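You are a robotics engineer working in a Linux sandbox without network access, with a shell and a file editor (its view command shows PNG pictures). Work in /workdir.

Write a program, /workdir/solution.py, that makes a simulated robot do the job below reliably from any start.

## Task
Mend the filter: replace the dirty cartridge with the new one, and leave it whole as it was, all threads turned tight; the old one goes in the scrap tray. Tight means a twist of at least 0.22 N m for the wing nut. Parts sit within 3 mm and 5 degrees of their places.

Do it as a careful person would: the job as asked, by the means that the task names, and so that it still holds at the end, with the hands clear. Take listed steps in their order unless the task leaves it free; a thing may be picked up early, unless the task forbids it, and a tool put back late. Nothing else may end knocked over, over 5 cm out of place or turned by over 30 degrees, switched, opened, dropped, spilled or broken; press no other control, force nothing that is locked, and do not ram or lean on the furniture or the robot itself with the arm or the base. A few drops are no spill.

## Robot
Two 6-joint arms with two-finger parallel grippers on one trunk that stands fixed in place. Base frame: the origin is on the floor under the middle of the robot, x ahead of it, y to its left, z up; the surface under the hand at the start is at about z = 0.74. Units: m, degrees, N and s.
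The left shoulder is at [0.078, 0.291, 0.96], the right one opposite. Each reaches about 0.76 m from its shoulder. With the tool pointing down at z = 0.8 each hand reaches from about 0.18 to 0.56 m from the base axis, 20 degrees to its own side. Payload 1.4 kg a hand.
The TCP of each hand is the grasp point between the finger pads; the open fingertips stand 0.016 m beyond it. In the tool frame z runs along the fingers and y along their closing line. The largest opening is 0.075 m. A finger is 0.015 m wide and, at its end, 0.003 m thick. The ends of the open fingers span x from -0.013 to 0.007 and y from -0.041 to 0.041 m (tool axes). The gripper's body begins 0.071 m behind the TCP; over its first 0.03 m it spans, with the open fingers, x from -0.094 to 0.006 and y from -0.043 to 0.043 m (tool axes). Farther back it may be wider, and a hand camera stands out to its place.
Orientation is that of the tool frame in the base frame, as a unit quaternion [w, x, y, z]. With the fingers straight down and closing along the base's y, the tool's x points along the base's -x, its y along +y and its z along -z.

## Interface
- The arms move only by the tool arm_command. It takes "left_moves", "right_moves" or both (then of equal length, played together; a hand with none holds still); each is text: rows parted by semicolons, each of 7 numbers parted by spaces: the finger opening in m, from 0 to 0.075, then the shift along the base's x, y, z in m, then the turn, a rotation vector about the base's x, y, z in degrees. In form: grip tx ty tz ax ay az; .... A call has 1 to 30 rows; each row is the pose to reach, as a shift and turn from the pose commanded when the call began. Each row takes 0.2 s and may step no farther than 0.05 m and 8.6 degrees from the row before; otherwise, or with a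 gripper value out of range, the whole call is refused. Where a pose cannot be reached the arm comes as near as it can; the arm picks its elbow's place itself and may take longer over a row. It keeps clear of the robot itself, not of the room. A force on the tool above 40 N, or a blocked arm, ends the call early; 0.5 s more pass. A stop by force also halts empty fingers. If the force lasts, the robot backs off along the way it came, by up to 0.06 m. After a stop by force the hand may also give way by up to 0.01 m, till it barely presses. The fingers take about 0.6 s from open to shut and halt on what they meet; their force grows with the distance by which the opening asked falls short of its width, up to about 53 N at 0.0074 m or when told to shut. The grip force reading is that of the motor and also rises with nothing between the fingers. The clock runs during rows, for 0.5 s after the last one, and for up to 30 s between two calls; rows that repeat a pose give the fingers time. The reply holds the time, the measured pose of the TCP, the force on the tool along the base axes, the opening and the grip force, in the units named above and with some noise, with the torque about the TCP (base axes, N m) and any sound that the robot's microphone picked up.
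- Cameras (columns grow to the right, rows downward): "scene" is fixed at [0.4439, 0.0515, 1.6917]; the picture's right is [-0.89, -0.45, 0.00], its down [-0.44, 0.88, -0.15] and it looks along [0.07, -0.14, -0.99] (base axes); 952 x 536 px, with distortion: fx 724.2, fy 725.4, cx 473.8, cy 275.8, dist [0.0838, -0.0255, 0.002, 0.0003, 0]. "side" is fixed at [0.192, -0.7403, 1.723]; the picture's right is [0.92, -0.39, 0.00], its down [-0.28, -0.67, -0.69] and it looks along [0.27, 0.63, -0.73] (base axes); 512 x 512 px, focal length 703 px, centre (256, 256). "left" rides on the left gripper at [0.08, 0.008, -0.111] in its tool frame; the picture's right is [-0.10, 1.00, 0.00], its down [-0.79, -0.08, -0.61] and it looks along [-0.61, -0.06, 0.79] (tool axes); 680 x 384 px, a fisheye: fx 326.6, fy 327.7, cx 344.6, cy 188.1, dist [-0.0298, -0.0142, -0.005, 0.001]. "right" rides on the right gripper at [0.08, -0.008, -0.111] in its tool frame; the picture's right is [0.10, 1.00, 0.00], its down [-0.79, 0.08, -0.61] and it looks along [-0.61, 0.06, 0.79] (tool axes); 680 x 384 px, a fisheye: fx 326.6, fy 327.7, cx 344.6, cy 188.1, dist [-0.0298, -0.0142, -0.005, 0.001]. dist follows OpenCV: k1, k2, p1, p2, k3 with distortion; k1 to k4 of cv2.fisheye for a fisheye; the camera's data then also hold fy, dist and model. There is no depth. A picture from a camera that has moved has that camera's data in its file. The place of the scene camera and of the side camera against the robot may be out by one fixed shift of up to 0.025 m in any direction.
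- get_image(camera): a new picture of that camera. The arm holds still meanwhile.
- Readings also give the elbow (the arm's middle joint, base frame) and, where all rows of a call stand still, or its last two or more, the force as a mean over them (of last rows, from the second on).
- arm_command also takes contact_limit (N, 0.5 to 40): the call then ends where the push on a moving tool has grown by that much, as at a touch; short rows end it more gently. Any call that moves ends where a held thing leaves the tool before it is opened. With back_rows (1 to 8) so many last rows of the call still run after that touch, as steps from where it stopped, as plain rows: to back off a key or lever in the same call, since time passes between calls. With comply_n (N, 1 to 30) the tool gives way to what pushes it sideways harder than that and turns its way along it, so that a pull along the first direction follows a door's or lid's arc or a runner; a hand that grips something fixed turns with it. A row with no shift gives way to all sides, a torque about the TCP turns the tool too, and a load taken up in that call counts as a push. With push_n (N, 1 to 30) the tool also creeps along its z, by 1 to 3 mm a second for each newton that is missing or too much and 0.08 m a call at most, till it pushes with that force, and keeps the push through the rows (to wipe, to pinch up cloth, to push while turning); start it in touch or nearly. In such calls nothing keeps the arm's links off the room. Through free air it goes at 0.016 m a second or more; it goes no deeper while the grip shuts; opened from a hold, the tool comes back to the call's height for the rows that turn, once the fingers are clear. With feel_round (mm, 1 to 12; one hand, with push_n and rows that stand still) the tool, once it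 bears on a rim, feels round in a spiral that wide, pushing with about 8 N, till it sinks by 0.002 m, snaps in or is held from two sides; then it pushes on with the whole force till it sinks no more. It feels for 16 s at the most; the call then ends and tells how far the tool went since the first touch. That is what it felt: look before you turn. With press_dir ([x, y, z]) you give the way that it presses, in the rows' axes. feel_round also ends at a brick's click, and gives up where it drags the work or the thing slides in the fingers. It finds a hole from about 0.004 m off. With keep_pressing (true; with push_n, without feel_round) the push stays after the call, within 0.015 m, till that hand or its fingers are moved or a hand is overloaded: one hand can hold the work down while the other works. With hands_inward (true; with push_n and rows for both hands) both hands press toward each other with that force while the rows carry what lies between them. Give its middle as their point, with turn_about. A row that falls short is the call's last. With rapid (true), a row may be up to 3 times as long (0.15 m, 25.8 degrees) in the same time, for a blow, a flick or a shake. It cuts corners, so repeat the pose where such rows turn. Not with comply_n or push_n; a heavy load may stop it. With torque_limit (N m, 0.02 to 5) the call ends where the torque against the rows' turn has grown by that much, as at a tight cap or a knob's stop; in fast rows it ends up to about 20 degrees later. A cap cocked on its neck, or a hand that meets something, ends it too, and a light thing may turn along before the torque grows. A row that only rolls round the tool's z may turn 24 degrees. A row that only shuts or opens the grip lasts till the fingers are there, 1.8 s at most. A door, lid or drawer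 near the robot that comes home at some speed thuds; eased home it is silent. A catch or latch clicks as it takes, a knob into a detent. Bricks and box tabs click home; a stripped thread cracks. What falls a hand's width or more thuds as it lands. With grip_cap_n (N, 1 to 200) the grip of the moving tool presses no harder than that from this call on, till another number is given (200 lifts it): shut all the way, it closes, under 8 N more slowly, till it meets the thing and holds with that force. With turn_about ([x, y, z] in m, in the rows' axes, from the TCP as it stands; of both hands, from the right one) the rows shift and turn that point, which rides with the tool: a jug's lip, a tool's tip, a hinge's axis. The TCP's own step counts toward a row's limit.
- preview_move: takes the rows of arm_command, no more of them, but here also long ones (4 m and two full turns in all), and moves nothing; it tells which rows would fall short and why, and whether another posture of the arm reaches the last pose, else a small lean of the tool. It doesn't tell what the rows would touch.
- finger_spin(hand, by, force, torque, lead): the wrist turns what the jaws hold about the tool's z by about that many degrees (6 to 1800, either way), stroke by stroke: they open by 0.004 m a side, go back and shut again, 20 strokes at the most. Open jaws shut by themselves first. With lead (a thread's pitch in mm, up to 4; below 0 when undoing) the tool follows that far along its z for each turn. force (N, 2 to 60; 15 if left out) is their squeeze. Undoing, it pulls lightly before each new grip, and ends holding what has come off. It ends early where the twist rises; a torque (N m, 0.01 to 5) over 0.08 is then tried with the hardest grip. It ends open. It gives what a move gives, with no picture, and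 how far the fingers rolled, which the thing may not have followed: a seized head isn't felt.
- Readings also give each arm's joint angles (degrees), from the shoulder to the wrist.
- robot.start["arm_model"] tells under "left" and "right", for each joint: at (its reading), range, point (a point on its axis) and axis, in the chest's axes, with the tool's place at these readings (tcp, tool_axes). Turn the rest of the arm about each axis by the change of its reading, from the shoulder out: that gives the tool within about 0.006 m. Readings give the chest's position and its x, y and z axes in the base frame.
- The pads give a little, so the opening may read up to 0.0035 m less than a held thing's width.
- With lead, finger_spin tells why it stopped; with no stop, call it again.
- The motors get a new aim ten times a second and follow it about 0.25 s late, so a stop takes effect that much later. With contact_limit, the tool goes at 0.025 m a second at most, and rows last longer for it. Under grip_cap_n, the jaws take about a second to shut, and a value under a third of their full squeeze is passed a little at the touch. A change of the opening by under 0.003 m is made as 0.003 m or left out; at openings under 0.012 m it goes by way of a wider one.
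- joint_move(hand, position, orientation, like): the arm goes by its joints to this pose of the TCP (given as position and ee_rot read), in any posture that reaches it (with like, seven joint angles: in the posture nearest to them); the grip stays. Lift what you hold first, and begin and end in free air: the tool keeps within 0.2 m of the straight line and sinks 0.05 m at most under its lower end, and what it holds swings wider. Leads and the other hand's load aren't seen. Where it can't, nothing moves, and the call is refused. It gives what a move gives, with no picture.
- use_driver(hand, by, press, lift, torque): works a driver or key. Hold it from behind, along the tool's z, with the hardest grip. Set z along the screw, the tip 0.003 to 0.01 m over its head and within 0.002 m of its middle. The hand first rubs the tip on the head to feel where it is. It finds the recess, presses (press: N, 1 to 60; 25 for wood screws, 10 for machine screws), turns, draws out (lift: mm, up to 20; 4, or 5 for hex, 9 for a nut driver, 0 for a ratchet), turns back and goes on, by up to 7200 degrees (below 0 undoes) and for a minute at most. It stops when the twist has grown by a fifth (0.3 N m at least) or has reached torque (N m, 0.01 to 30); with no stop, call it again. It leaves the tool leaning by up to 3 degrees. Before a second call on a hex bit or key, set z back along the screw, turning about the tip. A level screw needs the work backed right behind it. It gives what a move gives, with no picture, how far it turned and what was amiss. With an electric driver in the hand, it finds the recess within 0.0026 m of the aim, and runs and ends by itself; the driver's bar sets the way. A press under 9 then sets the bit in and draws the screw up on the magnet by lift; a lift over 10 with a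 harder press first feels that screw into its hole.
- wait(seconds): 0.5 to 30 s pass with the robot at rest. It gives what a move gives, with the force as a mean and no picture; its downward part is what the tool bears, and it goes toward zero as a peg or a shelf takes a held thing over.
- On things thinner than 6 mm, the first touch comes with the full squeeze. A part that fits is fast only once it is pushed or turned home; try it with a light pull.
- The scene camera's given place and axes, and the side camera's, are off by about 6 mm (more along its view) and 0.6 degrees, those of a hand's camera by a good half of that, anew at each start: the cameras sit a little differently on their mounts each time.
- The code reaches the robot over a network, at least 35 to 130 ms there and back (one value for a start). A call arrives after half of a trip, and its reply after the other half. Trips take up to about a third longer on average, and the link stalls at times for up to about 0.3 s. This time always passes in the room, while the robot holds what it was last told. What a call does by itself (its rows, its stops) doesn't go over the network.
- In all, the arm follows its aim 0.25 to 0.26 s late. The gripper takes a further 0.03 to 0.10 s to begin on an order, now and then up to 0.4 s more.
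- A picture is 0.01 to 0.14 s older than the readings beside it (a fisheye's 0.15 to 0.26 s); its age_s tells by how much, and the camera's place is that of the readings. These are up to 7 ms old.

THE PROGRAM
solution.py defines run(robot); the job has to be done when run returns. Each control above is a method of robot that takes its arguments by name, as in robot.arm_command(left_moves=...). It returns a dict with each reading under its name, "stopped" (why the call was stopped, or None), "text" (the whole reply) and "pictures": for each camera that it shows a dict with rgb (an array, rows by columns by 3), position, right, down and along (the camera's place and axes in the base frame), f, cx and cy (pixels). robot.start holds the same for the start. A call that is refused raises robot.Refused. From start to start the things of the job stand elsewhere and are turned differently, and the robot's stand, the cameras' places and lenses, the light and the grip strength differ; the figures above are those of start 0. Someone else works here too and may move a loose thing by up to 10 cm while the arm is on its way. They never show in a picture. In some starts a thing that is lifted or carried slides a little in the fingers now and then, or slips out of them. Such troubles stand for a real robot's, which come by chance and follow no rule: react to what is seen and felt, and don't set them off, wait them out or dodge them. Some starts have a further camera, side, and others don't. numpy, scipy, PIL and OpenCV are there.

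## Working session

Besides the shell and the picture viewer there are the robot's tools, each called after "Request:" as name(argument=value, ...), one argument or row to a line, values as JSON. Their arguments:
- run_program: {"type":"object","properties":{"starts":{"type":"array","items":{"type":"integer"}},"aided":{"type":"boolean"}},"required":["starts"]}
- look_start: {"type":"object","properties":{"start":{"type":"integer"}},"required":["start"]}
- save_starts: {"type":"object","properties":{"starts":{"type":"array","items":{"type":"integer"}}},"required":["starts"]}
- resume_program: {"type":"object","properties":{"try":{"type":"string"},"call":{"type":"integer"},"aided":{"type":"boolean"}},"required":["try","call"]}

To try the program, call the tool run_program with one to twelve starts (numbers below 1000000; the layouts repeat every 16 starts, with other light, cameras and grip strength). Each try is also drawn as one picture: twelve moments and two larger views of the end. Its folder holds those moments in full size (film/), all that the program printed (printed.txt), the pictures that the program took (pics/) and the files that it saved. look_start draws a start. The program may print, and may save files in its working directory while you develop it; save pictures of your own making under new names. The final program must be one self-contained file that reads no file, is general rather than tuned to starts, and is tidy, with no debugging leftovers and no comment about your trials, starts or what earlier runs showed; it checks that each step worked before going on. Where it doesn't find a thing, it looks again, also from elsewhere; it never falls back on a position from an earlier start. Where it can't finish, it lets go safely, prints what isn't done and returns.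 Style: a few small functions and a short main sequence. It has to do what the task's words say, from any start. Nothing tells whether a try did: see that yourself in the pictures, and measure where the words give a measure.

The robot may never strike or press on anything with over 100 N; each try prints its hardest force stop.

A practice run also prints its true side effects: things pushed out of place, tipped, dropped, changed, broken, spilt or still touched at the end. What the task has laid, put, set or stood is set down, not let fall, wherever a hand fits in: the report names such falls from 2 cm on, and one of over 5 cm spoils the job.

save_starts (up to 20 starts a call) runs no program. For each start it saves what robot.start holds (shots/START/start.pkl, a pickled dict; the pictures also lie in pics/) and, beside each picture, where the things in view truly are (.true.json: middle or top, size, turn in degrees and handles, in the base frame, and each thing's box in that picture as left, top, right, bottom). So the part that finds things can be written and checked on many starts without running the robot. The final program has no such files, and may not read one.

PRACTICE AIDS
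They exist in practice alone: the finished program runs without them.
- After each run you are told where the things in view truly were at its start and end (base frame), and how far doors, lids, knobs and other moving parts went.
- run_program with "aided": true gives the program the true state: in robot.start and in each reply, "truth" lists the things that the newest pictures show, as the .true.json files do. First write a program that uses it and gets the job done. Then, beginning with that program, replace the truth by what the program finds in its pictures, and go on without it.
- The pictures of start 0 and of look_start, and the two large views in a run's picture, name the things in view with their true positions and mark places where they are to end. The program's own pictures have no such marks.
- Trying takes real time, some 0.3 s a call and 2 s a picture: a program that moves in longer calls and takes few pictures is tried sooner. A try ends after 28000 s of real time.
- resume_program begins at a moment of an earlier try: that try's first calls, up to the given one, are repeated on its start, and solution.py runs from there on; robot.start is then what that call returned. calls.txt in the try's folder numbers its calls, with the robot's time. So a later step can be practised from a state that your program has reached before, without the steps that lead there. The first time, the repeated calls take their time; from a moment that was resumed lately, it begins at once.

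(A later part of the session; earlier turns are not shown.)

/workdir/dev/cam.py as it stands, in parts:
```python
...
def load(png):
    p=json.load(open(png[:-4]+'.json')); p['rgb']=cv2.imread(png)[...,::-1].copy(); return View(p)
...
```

Request:
run_program(
  starts=[100,101,102,103,104,105,106,107,108,109,110,115],
  aided=false,
)

```text
start 100: the program ran to its end; ended at 1500 s after 1005 calls; force stops 0; side effects: none; picture: runs/026_start100/film.png
truly, at the start (base frame, m): new cartridge middle [0.549, 0.234, 0.762], turned -82.0 degrees; finned filter cover middle [0.5, 0.05, 0.81], turned -90.0 degrees; wing nut middle [0.5, 0.05, 0.861], turned -90.0 degrees; scrap top [0.55, -0.18, 0.744], turned -90.0 degrees; scrap tray middle [0.55, -0.18, 0.756], turned -90.0 degrees; front sprocket middle [0.28, 0.17, 0.748], turned -78.0 degrees; smallest silver gear middle [0.34, 0.29, 0.749], turned -94.0 degrees
truly, at the end (base frame, m): new cartridge middle [0.5, 0.05, 0.792], turned -108.0 degrees; finned filter cover middle [0.5, 0.05, 0.81], turned -91.0 degrees; wing nut middle [0.5, 0.05, 0.861], turned -92.0 degrees; dirty cartridge middle [0.552, -0.176, 0.766], turned -115.0 degrees; scrap top [0.55, -0.18, 0.744], turned -90.0 degrees; smallest silver gear middle [0.34, 0.29, 0.749], turned -94.0 degrees; front sprocket middle [0.28, 0.17, 0.748], turned -78.0 degrees; scrap tray middle [0.55, -0.18, 0.756], turned -90.0 degrees

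start 101: the program ran to its end; ended at 1475 s after 1019 calls; force stops 0; side effects: none; picture: runs/026_start101/film.png
truly, at the start (base frame, m): new cartridge middle [0.454, 0.205, 0.762], turned -119.0 degrees; finned filter cover middle [0.5, 0.05, 0.81], turned -90.0 degrees; wing nut middle [0.5, 0.05, 0.861], turned -90.0 degrees; scrap top [0.55, -0.18, 0.744], turned -90.0 degrees; front sprocket middle [0.28, 0.17, 0.748], turned -78.0 degrees; smallest silver gear middle [0.34, 0.29, 0.749], turned -94.0 degrees; scrap tray middle [0.55, -0.18, 0.756], turned -90.0 degrees
truly, at the end (base frame, m): new cartridge middle [0.5, 0.05, 0.792], turned -135.0 degrees; finned filter cover middle [0.5, 0.05, 0.81], turned -92.0 degrees; wing nut middle [0.5, 0.05, 0.861], turned -93.0 degrees; dirty cartridge middle [0.553, -0.176, 0.766], turned -114.0 degrees; scrap top [0.55, -0.18, 0.744], turned -90.0 degrees; smallest silver gear middle [0.34, 0.29, 0.749], turned -94.0 degrees; front sprocket middle [0.28, 0.17, 0.748], turned -78.0 degrees; scrap tray middle [0.55, -0.18, 0.756], turned -90.0 degrees

start 102: the program ran to its end; ended at 1488 s after 1044 calls; force stops 0; side effects: none; picture: runs/026_start102/film.png
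truly, at the start (base frame, m): new cartridge middle [0.488, 0.235, 0.762], turned -104.0 degrees; finned filter cover middle [0.5, 0.05, 0.81], turned -90.0 degrees; wing nut middle [0.5, 0.05, 0.861], turned -90.0 degrees; scrap top [0.55, -0.18, 0.744], turned -90.0 degrees; front sprocket middle [0.28, 0.17, 0.748], turned -78.0 degrees; smallest silver gear middle [0.34, 0.29, 0.749], turned -94.0 degrees; scrap tray middle [0.55, -0.18, 0.756], turned -90.0 degrees
truly, at the end (base frame, m): new cartridge middle [0.5, 0.05, 0.792], turned -125.0 degrees; finned filter cover middle [0.501, 0.05, 0.81], turned -91.0 degrees; wing nut middle [0.5, 0.05, 0.861], turned -91.0 degrees; dirty cartridge middle [0.554, -0.178, 0.766], turned -114.0 degrees; scrap top [0.55, -0.18, 0.744], turned -90.0 degrees; smallest silver gear middle [0.34, 0.29, 0.749], turned -94.0 degrees; front sprocket middle [0.28, 0.17, 0.748], turned -78.0 degrees; scrap tray middle [0.55, -0.18, 0.756], turned -90.0 degrees

start 103: the program ran to its end; ended at 1497 s after 1023 calls; force stops 0; side effects: none; picture: runs/026_start103/film.png
truly, at the start (base frame, m): new cartridge middle [0.532, 0.247, 0.762], turned -103.0 degrees; finned filter cover middle [0.5, 0.05, 0.81], turned -90.0 degrees; wing nut middle [0.5, 0.05, 0.861], turned -90.0 degrees; scrap top [0.55, -0.18, 0.744], turned -90.0 degrees; front sprocket middle [0.28, 0.17, 0.748], turned -78.0 degrees; smallest silver gear middle [0.34, 0.29, 0.749], turned -94.0 degrees; scrap tray middle [0.55, -0.18, 0.756], turned -90.0 degrees
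truly, at the end (base frame, m): new cartridge middle [0.5, 0.05, 0.792], turned -126.0 degrees; finned filter cover middle [0.5, 0.05, 0.81], turned -89.0 degrees; wing nut middle [0.5, 0.05, 0.861], turned -93.0 degrees; dirty cartridge middle [0.55, -0.178, 0.766], turned -115.0 degrees; scrap top [0.55, -0.18, 0.744], turned -90.0 degrees; smallest silver gear middle [0.34, 0.29, 0.749], turned -94.0 degrees; front sprocket middle [0.28, 0.17, 0.748], turned -78.0 degrees; scrap tray middle [0.55, -0.18, 0.756], turned -90.0 degrees

start 104: the program ran to its end; ended at 1483 s after 1057 calls; force stops 0; side effects: none; picture: runs/026_start104/film.png
truly, at the start (base frame, m): new cartridge middle [0.53, 0.274, 0.762], turned -89.0 degrees; finned filter cover middle [0.5, 0.05, 0.81], turned -90.0 degrees; wing nut middle [0.5, 0.05, 0.861], turned -90.0 degrees; scrap top [0.55, -0.18, 0.744], turned -90.0 degrees; scrap tray middle [0.55, -0.18, 0.756], turned -90.0 degrees; front sprocket middle [0.28, 0.17, 0.748], turned -78.0 degrees; smallest silver gear middle [0.34, 0.29, 0.749], turned -94.0 degrees
truly, at the end (base frame, m): new cartridge middle [0.5, 0.05, 0.792], turned -115.0 degrees; finned filter cover middle [0.5, 0.05, 0.81], turned -90.0 degrees; wing nut middle [0.5, 0.05, 0.861], turned -92.0 degrees; dirty cartridge middle [0.555, -0.177, 0.766], turned -114.0 degrees; scrap top [0.55, -0.18, 0.744], turned -90.0 degrees; smallest silver gear middle [0.34, 0.29, 0.749], turned -94.0 degrees; front sprocket middle [0.28, 0.17, 0.748], turned -78.0 degrees; scrap tray middle [0.55, -0.18, 0.756], turned -90.0 degrees

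start 105: the program ran to its end; ended at 1513 s after 1078 calls; force stops 0; side effects: none; picture: runs/026_start105/film.png
truly, at the start (base frame, m): new cartridge middle [0.554, 0.199, 0.762], turned -117.0 degrees; finned filter cover middle [0.5, 0.05, 0.81], turned -90.0 degrees; wing nut middle [0.5, 0.05, 0.861], turned -90.0 degrees; scrap top [0.55, -0.18, 0.744], turned -90.0 degrees; front sprocket middle [0.28, 0.17, 0.748], turned -78.0 degrees; smallest silver gear middle [0.34, 0.29, 0.749], turned -94.0 degrees; scrap tray middle [0.55, -0.18, 0.756], turned -90.0 degrees
truly, at the end (base frame, m): new cartridge middle [0.5, 0.05, 0.792], turned -132.0 degrees; finned filter cover middle [0.5, 0.05, 0.81], turned -90.0 degrees; wing nut middle [0.5, 0.05, 0.861], turned -92.0 degrees; dirty cartridge middle [0.552, -0.177, 0.766], turned -110.0 degrees; scrap top [0.55, -0.18, 0.744], turned -90.0 degrees; smallest silver gear middle [0.34, 0.29, 0.749], turned -94.0 degrees; front sprocket middle [0.28, 0.17, 0.748], turned -78.0 degrees; scrap tray middle [0.55, -0.18, 0.756], turned -90.0 degrees

start 106: the program ran to its end; ended at 1501 s after 1055 calls; force stops 0; side effects: none; picture: runs/026_start106/film.png
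truly, at the start (base frame, m): new cartridge middle [0.521, 0.294, 0.762], turned -125.0 degrees; finned filter cover middle [0.5, 0.05, 0.81], turned -90.0 degrees; wing nut middle [0.5, 0.05, 0.861], turned -90.0 degrees; scrap top [0.55, -0.18, 0.744], turned -90.0 degrees; scrap tray middle [0.55, -0.18, 0.756], turned -90.0 degrees; front sprocket middle [0.28, 0.17, 0.748], turned -78.0 degrees; smallest silver gear middle [0.34, 0.29, 0.749], turned -94.0 degrees
truly, at the end (base frame, m): new cartridge middle [0.5, 0.05, 0.792], turned -153.0 degrees; finned filter cover middle [0.5, 0.05, 0.81], turned -88.0 degrees; wing nut middle [0.5, 0.05, 0.861], turned -90.0 degrees; dirty cartridge middle [0.551, -0.177, 0.766], turned -111.0 degrees; scrap top [0.55, -0.18, 0.744], turned -90.0 degrees; smallest silver gear middle [0.34, 0.29, 0.749], turned -94.0 degrees; front sprocket middle [0.28, 0.17, 0.748], turned -78.0 degrees; scrap tray middle [0.55, -0.18, 0.756], turned -90.0 degrees

start 107: the program ran to its end; ended at 1471 s after 1011 calls; force stops 0; side effects: none; picture: runs/026_start107/film.png
truly, at the start (base frame, m): new cartridge middle [0.564, 0.205, 0.762], turned -88.0 degrees; finned filter cover middle [0.5, 0.05, 0.81], turned -90.0 degrees; wing nut middle [0.5, 0.05, 0.861], turned -90.0 degrees; scrap top [0.55, -0.18, 0.744], turned -90.0 degrees; front sprocket middle [0.28, 0.17, 0.748], turned -78.0 degrees; smallest silver gear middle [0.34, 0.29, 0.749], turned -94.0 degrees; scrap tray middle [0.55, -0.18, 0.756], turned -90.0 degrees
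truly, at the end (base frame, m): new cartridge middle [0.5, 0.05, 0.792], turned -107.0 degrees; finned filter cover middle [0.5, 0.05, 0.81], turned -89.0 degrees; wing nut middle [0.5, 0.05, 0.861], turned -90.0 degrees; dirty cartridge middle [0.554, -0.176, 0.766], turned -114.0 degrees; scrap top [0.55, -0.18, 0.744], turned -90.0 degrees; smallest silver gear middle [0.34, 0.29, 0.749], turned -94.0 degrees; front sprocket middle [0.28, 0.17, 0.748], turned -78.0 degrees; scrap tray middle [0.55, -0.18, 0.756], turned -90.0 degrees

start 108: the program ran to its end; ended at 1440 s after 1024 calls; force stops 0; side effects: none; picture: runs/026_start108/film.png
truly, at the start (base frame, m): new cartridge middle [0.507, 0.231, 0.762], turned -53.0 degrees; finned filter cover middle [0.5, 0.05, 0.81], turned -90.0 degrees; wing nut middle [0.5, 0.05, 0.861], turned -90.0 degrees; scrap top [0.55, -0.18, 0.744], turned -90.0 degrees; front sprocket middle [0.28, 0.17, 0.748], turned -78.0 degrees; smallest silver gear middle [0.34, 0.29, 0.749], turned -94.0 degrees; scrap tray middle [0.55, -0.18, 0.756], turned -90.0 degrees
truly, at the end (base frame, m): new cartridge middle [0.5, 0.05, 0.792], turned -75.0 degrees; finned filter cover middle [0.501, 0.05, 0.81], turned -89.0 degrees; wing nut middle [0.5, 0.05, 0.861], turned -93.0 degrees; dirty cartridge middle [0.552, -0.177, 0.766], turned -115.0 degrees; scrap top [0.55, -0.18, 0.744], turned -90.0 degrees; smallest silver gear middle [0.34, 0.29, 0.749], turned -94.0 degrees; front sprocket middle [0.28, 0.17, 0.748], turned -78.0 degrees; scrap tray middle [0.55, -0.18, 0.756], turned -90.0 degrees

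start 109: the program ran to its end; ended at 1583 s after 1094 calls; force stops 0; side effects: none; picture: runs/026_start109/film.png
truly, at the start (base frame, m): new cartridge middle [0.492, 0.25, 0.762], turned -61.0 degrees; finned filter cover middle [0.5, 0.05, 0.81], turned -90.0 degrees; wing nut middle [0.5, 0.05, 0.861], turned -90.0 degrees; scrap top [0.55, -0.18, 0.744], turned -90.0 degrees; scrap tray middle [0.55, -0.18, 0.756], turned -90.0 degrees; front sprocket middle [0.28, 0.17, 0.748], turned -78.0 degrees; smallest silver gear middle [0.34, 0.29, 0.749], turned -94.0 degrees
truly, at the end (base frame, m): new cartridge middle [0.5, 0.05, 0.792], turned -84.0 degrees; finned filter cover middle [0.5, 0.05, 0.81], turned -121.0 degrees; wing nut middle [0.5, 0.05, 0.861], turned -91.0 degrees; dirty cartridge middle [0.551, -0.177, 0.766], turned -113.0 degrees; scrap top [0.55, -0.18, 0.744], turned -90.0 degrees; smallest silver gear middle [0.34, 0.29, 0.749], turned -94.0 degrees; front sprocket middle [0.28, 0.17, 0.748], turned -78.0 degrees; scrap tray middle [0.55, -0.18, 0.756], turned -90.0 degrees
Trying again: the cover is not in the fingers.

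start 110: the program ran to its end; ended at 1446 s after 1030 calls; force stops 0; side effects: none; picture: runs/026_start110/film.png
truly, at the start (base frame, m): new cartridge middle [0.525, 0.199, 0.762], turned -98.0 degrees; finned filter cover middle [0.5, 0.05, 0.81], turned -90.0 degrees; wing nut middle [0.5, 0.05, 0.861], turned -90.0 degrees; scrap top [0.55, -0.18, 0.744], turned -90.0 degrees; front sprocket middle [0.28, 0.17, 0.748], turned -78.0 degrees; smallest silver gear middle [0.34, 0.29, 0.749], turned -94.0 degrees; scrap tray middle [0.55, -0.18, 0.756], turned -90.0 degrees
truly, at the end (base frame, m): new cartridge middle [0.5, 0.05, 0.792], turned -117.0 degrees; finned filter cover middle [0.5, 0.051, 0.81], turned -91.0 degrees; wing nut middle [0.5, 0.05, 0.861], turned -90.0 degrees; dirty cartridge middle [0.554, -0.177, 0.766], turned -114.0 degrees; scrap top [0.55, -0.18, 0.744], turned -90.0 degrees; smallest silver gear middle [0.34, 0.29, 0.749], turned -94.0 degrees; front sprocket middle [0.28, 0.17, 0.748], turned -78.0 degrees; scrap tray middle [0.55, -0.18, 0.756], turned -90.0 degrees

start 115: the program ran to its end; ended at 1461 s after 1008 calls; force stops 0; side effects: none; picture: runs/026_start115/film.png
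truly, at the start (base frame, m): new cartridge middle [0.408, 0.222, 0.762], turned -56.0 degrees; finned filter cover middle [0.5, 0.1, 0.81], turned -90.0 degrees; wing nut middle [0.5, 0.1, 0.861], turned -90.0 degrees; scrap top [0.55, -0.13, 0.744], turned -90.0 degrees; front sprocket middle [0.28, 0.22, 0.748], turned -78.0 degrees; smallest silver gear middle [0.34, 0.34, 0.749], turned -94.0 degrees; scrap tray middle [0.55, -0.13, 0.756], turned -90.0 degrees
truly, at the end (base frame, m): new cartridge middle [0.5, 0.1, 0.792], turned -69.0 degrees; finned filter cover middle [0.5, 0.1, 0.81], turned -92.0 degrees; wing nut middle [0.5, 0.1, 0.861], turned -93.0 degrees; dirty cartridge middle [0.552, -0.126, 0.766], turned -112.0 degrees; scrap top [0.55, -0.13, 0.744], turned -90.0 degrees; smallest silver gear middle [0.34, 0.34, 0.749], turned -94.0 degrees; front sprocket middle [0.28, 0.22, 0.748], turned -78.0 degrees; scrap tray middle [0.55, -0.13, 0.756], turned -90.0 degrees
```

```bash
cd /workdir/runs; ls 026_start109 | head; ls 026_start109/pics | wc -l; ls 026_start109/pics | head -5; grep -vE "arm_command$|get_image$|preview_move$" 026_start109/calls.txt | head -20; cat 026_start109/printed.txt; ls 026_start100/pics/*.png | wc -l
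```

```text
calls.txt
film
film.png
pics
printed.txt
solution.py
218
000_left.json
000_left.png
000_right.json
000_right.png
000_scene.json
Trying again: the cover is not in the fingers.
100
```

View /workdir/runs/026_start109/film.png

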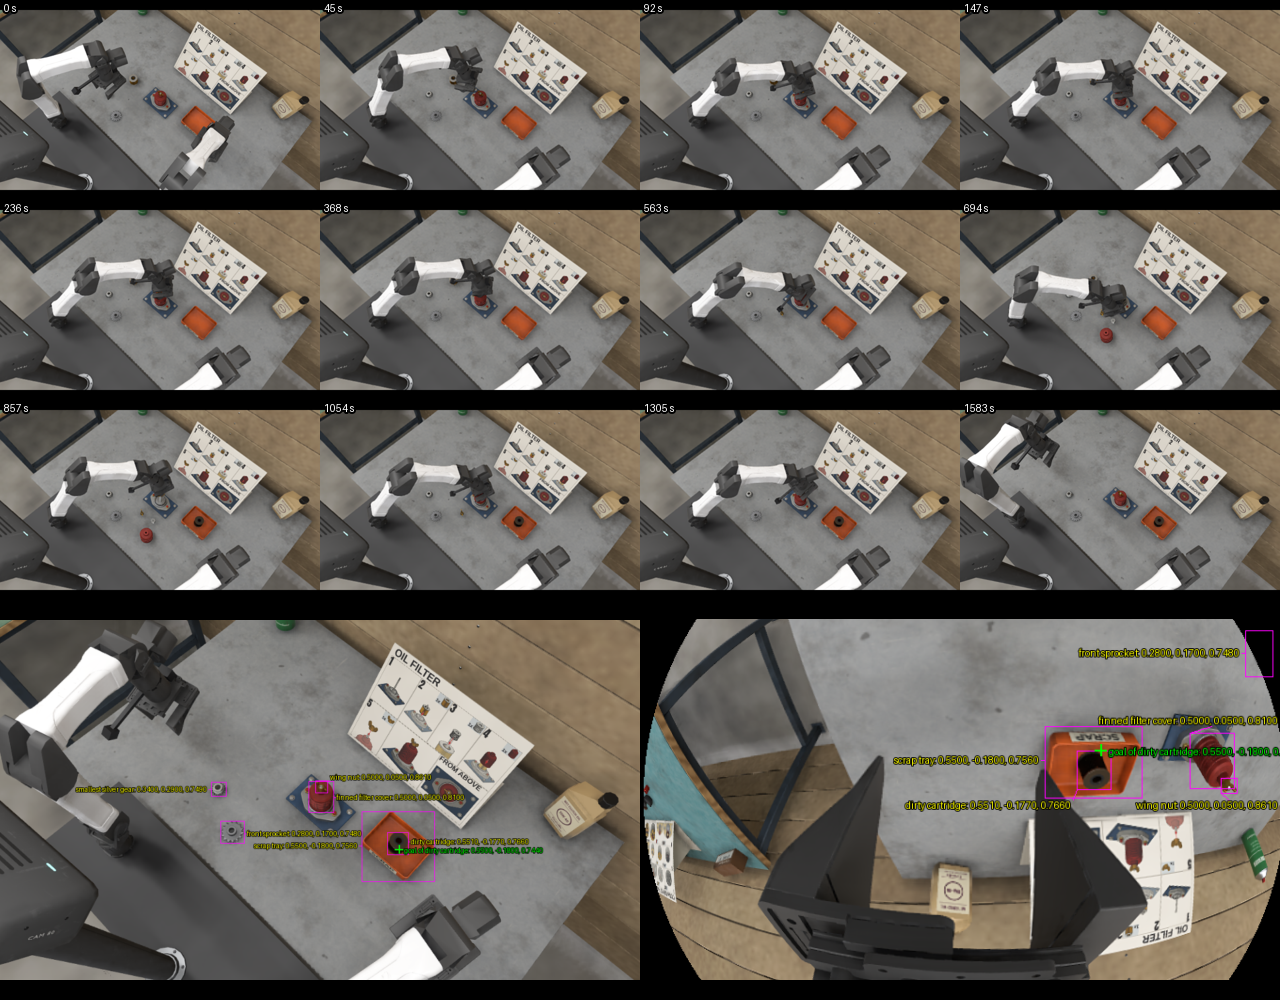

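```bash
cd /workdir/runs; cat > /tmp/springs.py <<'EOF'
import glob,sys,cv2,numpy as np,json
tiles=[]
for d in sorted(glob.glob(sys.argv[1]+'_start*')):
    fs=sorted(glob.glob(d+'/pics/*_left.png'))
    rights=sorted(glob.glob(d+'/pics/*_right.png'))
    fs=[f for f in fs if f>rights[-1].replace('_right','_left')]
    # pictures aimed at the filter; the last one before the cover is first looked at on the table
    pos=[np.array(json.load(open(f[:-4]+'.json'))['position']) for f in fs]
    best=None
    for f in fs:
        im=cv2.imread(f).astype(int); b,g,r=im[...,0],im[...,1],im[...,2]
        red=((r-g>45)&(abs(g-b)<22))[40:300,220:470].sum()
        if red>2500 and best is not None: break
        best=f
    im=cv2.imread(best)[0:260,215:475]; im=cv2.resize(im,(390,390),interpolation=cv2.INTER_CUBIC)
    cv2.putText(im,d[-3:]+' '+best.split('/')[-1][:3],(5,20),0,0.7,(0,255,255),2); tiles.append(im)
while len(tiles)%4: tiles.append(tiles[0]*0)
cv2.imwrite('/tmp/springs.png',np.vstack([np.hstack(tiles[i:i+4]) for i in range(0,len(tiles),4)]))
EOF
python3 /tmp/springs.py 026; python3 - <<'EOF'
import glob,cv2,numpy as np
fs=sorted(glob.glob('/workdir/runs/026_start109/pics/*.png'))
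fs=[f for f in fs if 30<=int(f.split('/')[-1][:3])<=49]
t=[]
for f in fs:
    im=cv2.resize(cv2.imread(f),(340,192)); cv2.putText(im,f.split('/')[-1][:-4],(5,20),0,0.6,(0,255,255),2); t.append(im)
while len(t)%4: t.append(t[0]*0)
cv2.imwrite('/tmp/slip.png',np.vstack([np.hstack(t[i:i+4]) for i in range(0,len(t),4)]))
EOF
```

```text
(no output)
```

View /tmp/springs.png

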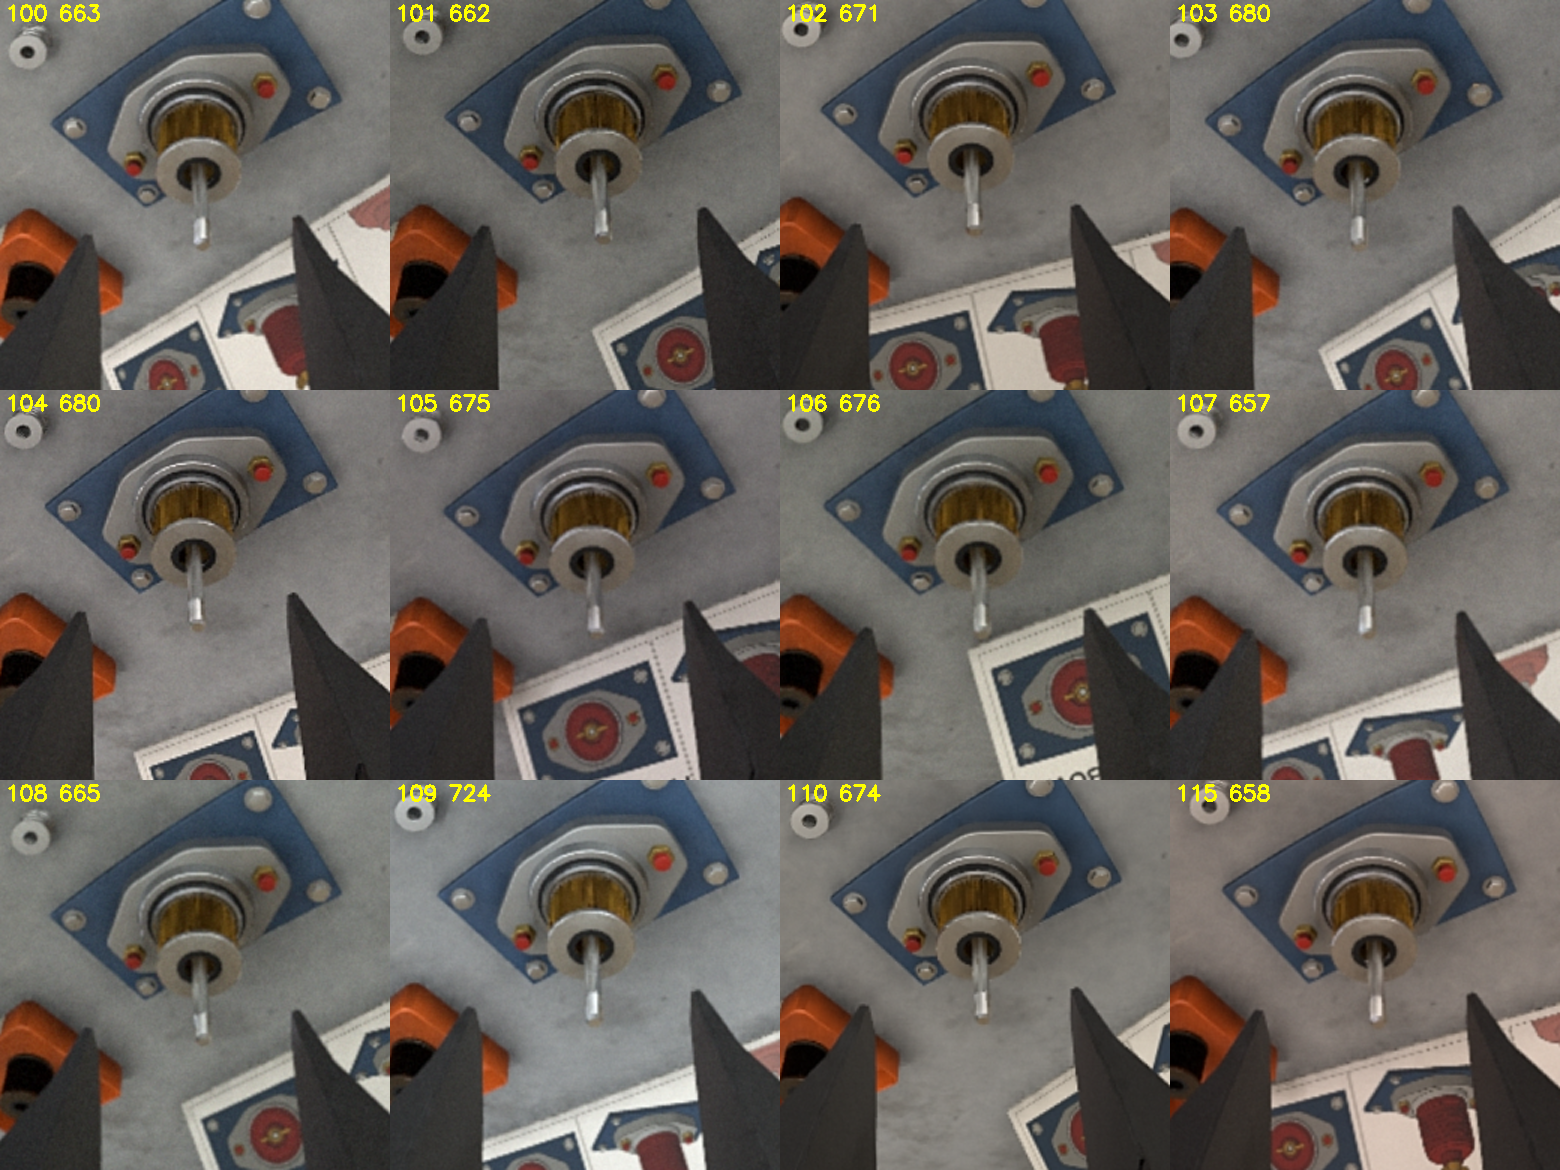

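View /tmp/slip.png

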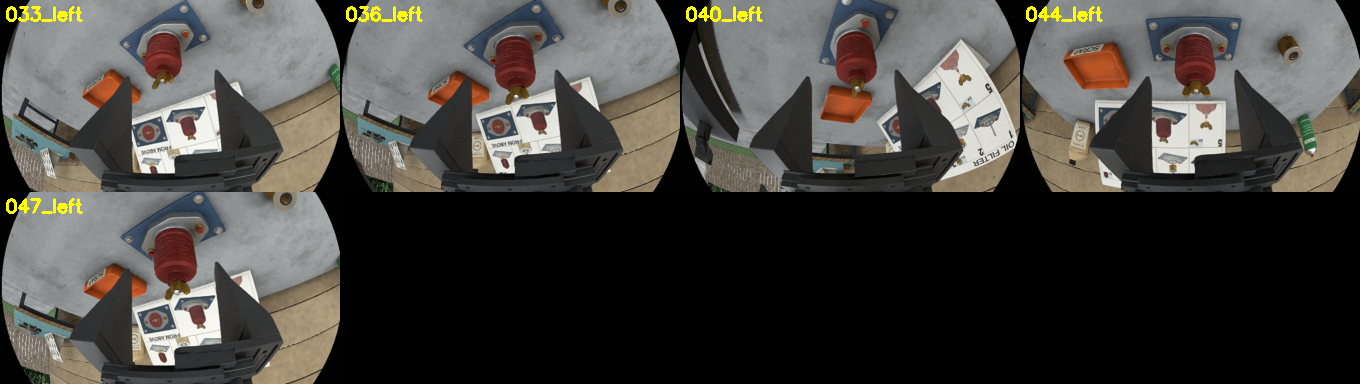

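```bash
cd /workdir/runs; cat > /tmp/springs.py <<'EOF'
import glob,sys,cv2,numpy as np,json
tiles=[]
num=lambda f:int(f.split('/')[-1].split('_')[0])
for d in sorted(glob.glob(sys.argv[1]+'_start*')):
    last=max(map(num,glob.glob(d+'/pics/*_right.png')))
    fs=[f for f in sorted(glob.glob(d+'/pics/*_left.png'),key=num) if num(f)>last]
    best=None
    for f in fs:   # last picture that shows the yellow cartridge where the filter is looked at
        im=cv2.imread(f).astype(int)[30:170,280:420]; b,g,r=im[...,0],im[...,1],im[...,2]
        blue=(b-r>20).sum(); red=((r-g>40)&(abs(g-b)<22)).sum(); yel=((g-b>22)&(r>g)).sum()
        if blue>1500 and red<500 and yel>500: best=f
    im=cv2.imread(best)[0:260,215:475]; im=cv2.resize(im,(390,390),interpolation=cv2.INTER_CUBIC)
    cv2.putText(im,d[-3:]+' '+str(num(best)),(5,20),0,0.7,(0,255,255),2); tiles.append(im)
while len(tiles)%4: tiles.append(tiles[0]*0)
cv2.imwrite('/tmp/springs.png',np.vstack([np.hstack(tiles[i:i+4]) for i in range(0,len(tiles),4)]))
EOF
python3 /tmp/springs.py 026; cat > /tmp/sheet.py <<'EOF'
import glob,cv2,sys,numpy as np
num=lambda f:int(f.split('/')[-1].split('_')[0])
fs=[f for f in sorted(glob.glob(f'/workdir/runs/{sys.argv[1]}/pics/*.png'),key=num) if int(sys.argv[2])<=num(f)<=int(sys.argv[3])]
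t=[]
for f in fs:
    im=cv2.resize(cv2.imread(f),(340,192)); cv2.putText(im,f.split('/')[-1][:-4],(5,20),0,0.6,(0,255,255),2); t.append(im)
while len(t)%4: t.append(t[0]*0)
cv2.imwrite('/tmp/slip.png',np.vstack([np.hstack(t[i:i+4]) for i in range(0,len(t),4)]))
EOF
python3 /tmp/sheet.py 026_start109 280 440
```

```text
[ WARN:0@0.994] global loadsave.cpp:275 findDecoder imread_(''): can't open/read file: check file path/integrity
Traceback (most recent call last):
  File "/tmp/springs.py", line 12, in <module>
    im=cv2.imread(best)[0:260,215:475]; im=cv2.resize(im,(390,390),interpolation=cv2.INTER_CUBIC)
       ~~~~~~~~~~~~~~~~^^^^^^^^^^^^^^^
TypeError: 'NoneType' object is not subscriptable
```

View /tmp/springs.png

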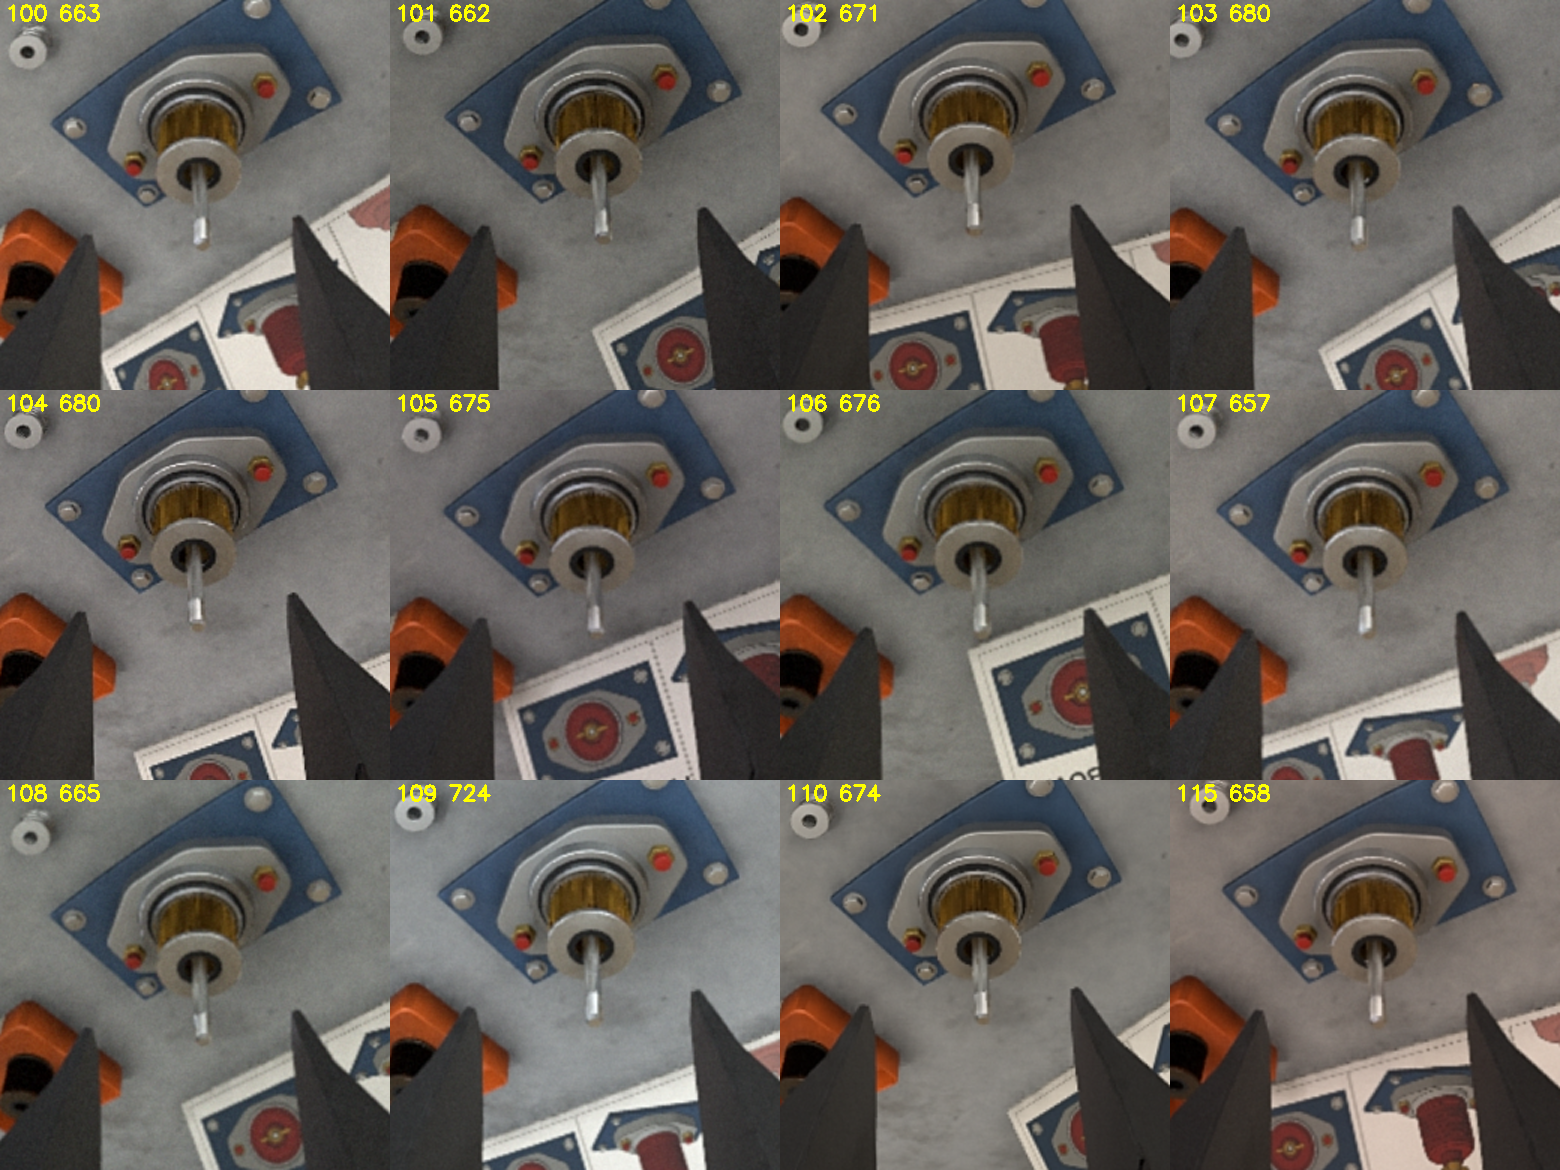

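View /tmp/slip.png

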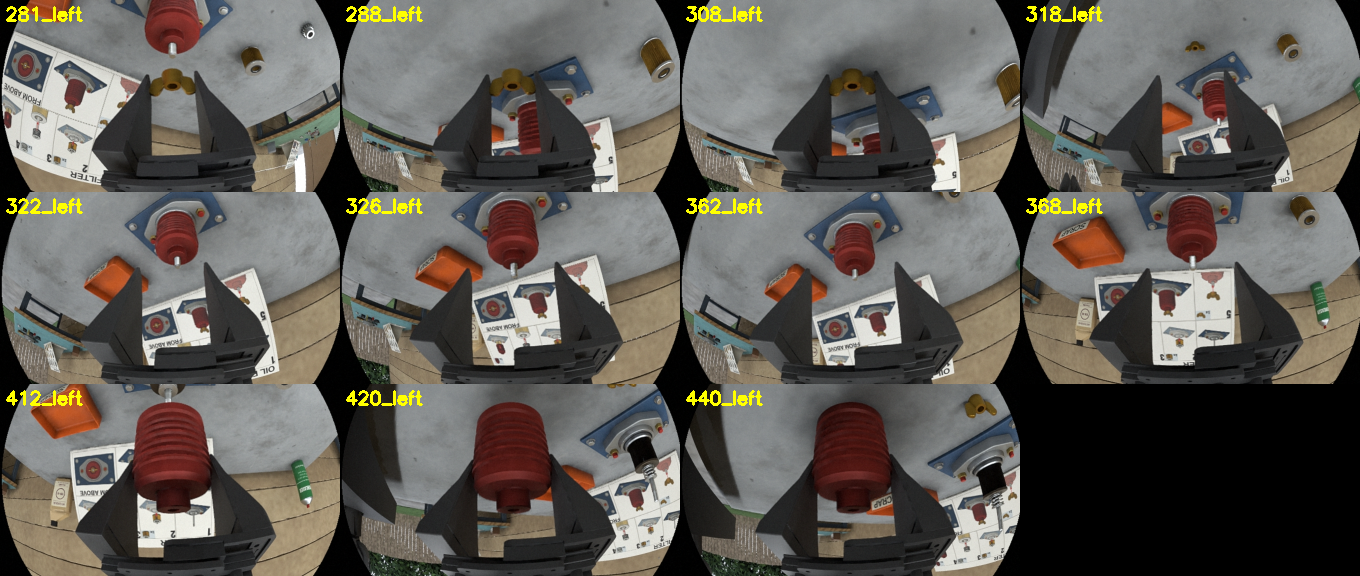

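```bash
cd /workdir/runs; cat > /tmp/springs.py <<'EOF'
import glob,sys,cv2,numpy as np,json
tiles=[]
num=lambda f:int(f.split('/')[-1].split('_')[0])
for d in sorted(glob.glob(sys.argv[1]+'_start*')):
    last=max(map(num,glob.glob(d+'/pics/*_right.png')))
    fs=[f for f in sorted(glob.glob(d+'/pics/*_left.png'),key=num) if num(f)>last]
    def red(f):
        im=cv2.imread(f).astype(int)[20:260,250:440]; b,g,r=im[...,0],im[...,1],im[...,2]
        return ((r-g>35)&(abs(g-b)<18)).sum()
    held=max(i for i,f in enumerate(fs) if red(f)>14000)      # the cover, last seen in the fingers
    while red(fs[held-1])>14000: held-=1
    pos=[np.array(json.load(open(f[:-4]+'.json'))['position']) for f in fs]
    best=fs[held-3]
    im=cv2.imread(best)[0:260,215:475]; im=cv2.resize(im,(390,390),interpolation=cv2.INTER_CUBIC)
    cv2.putText(im,d[-3:]+' '+str(num(best)),(5,20),0,0.7,(0,255,255),2); tiles.append(im)
while len(tiles)%4: tiles.append(tiles[0]*0)
cv2.imwrite('/tmp/springs2.png',np.vstack([np.hstack(tiles[i:i+4]) for i in range(0,len(tiles),4)]))
EOF
python3 /tmp/springs.py 026
```

```text
(no output)
```

View /tmp/springs2.png

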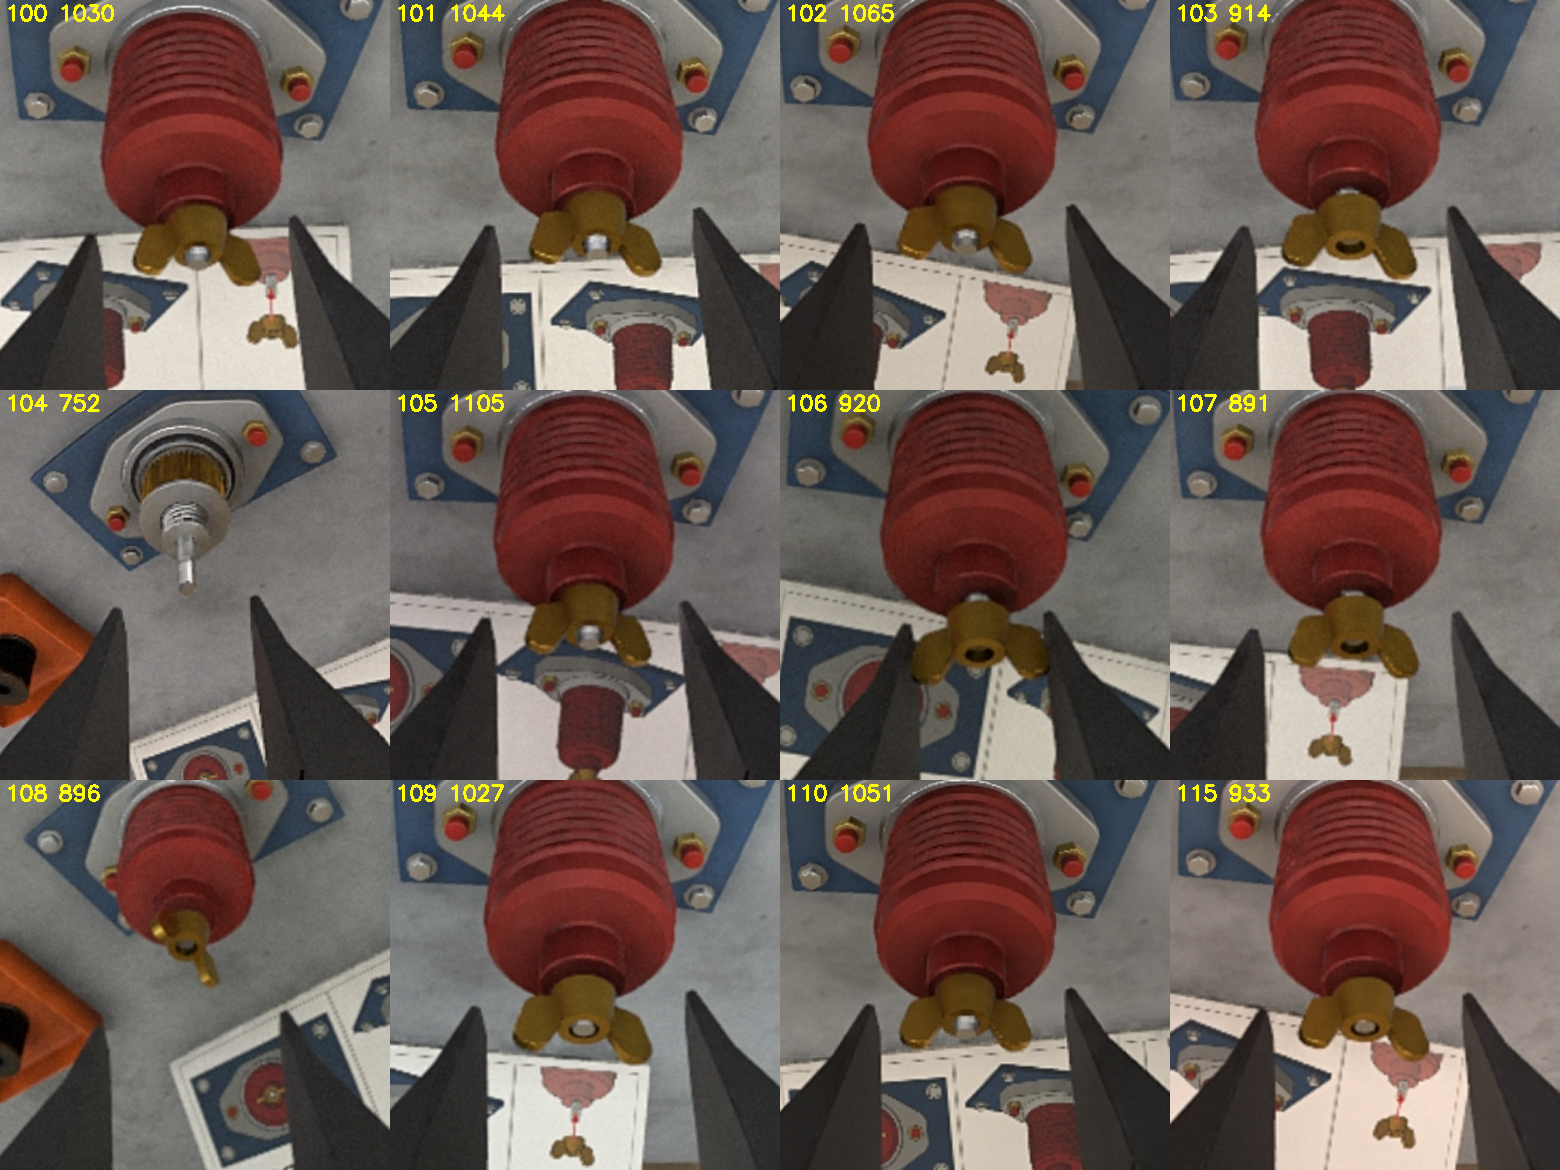

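```bash
cd /workdir/runs; sed -i 's/held=max(i for/held=min(i for/; s/springs2/springs3/' /tmp/springs.py; python3 /tmp/springs.py 026
```

```text
(no output)
```

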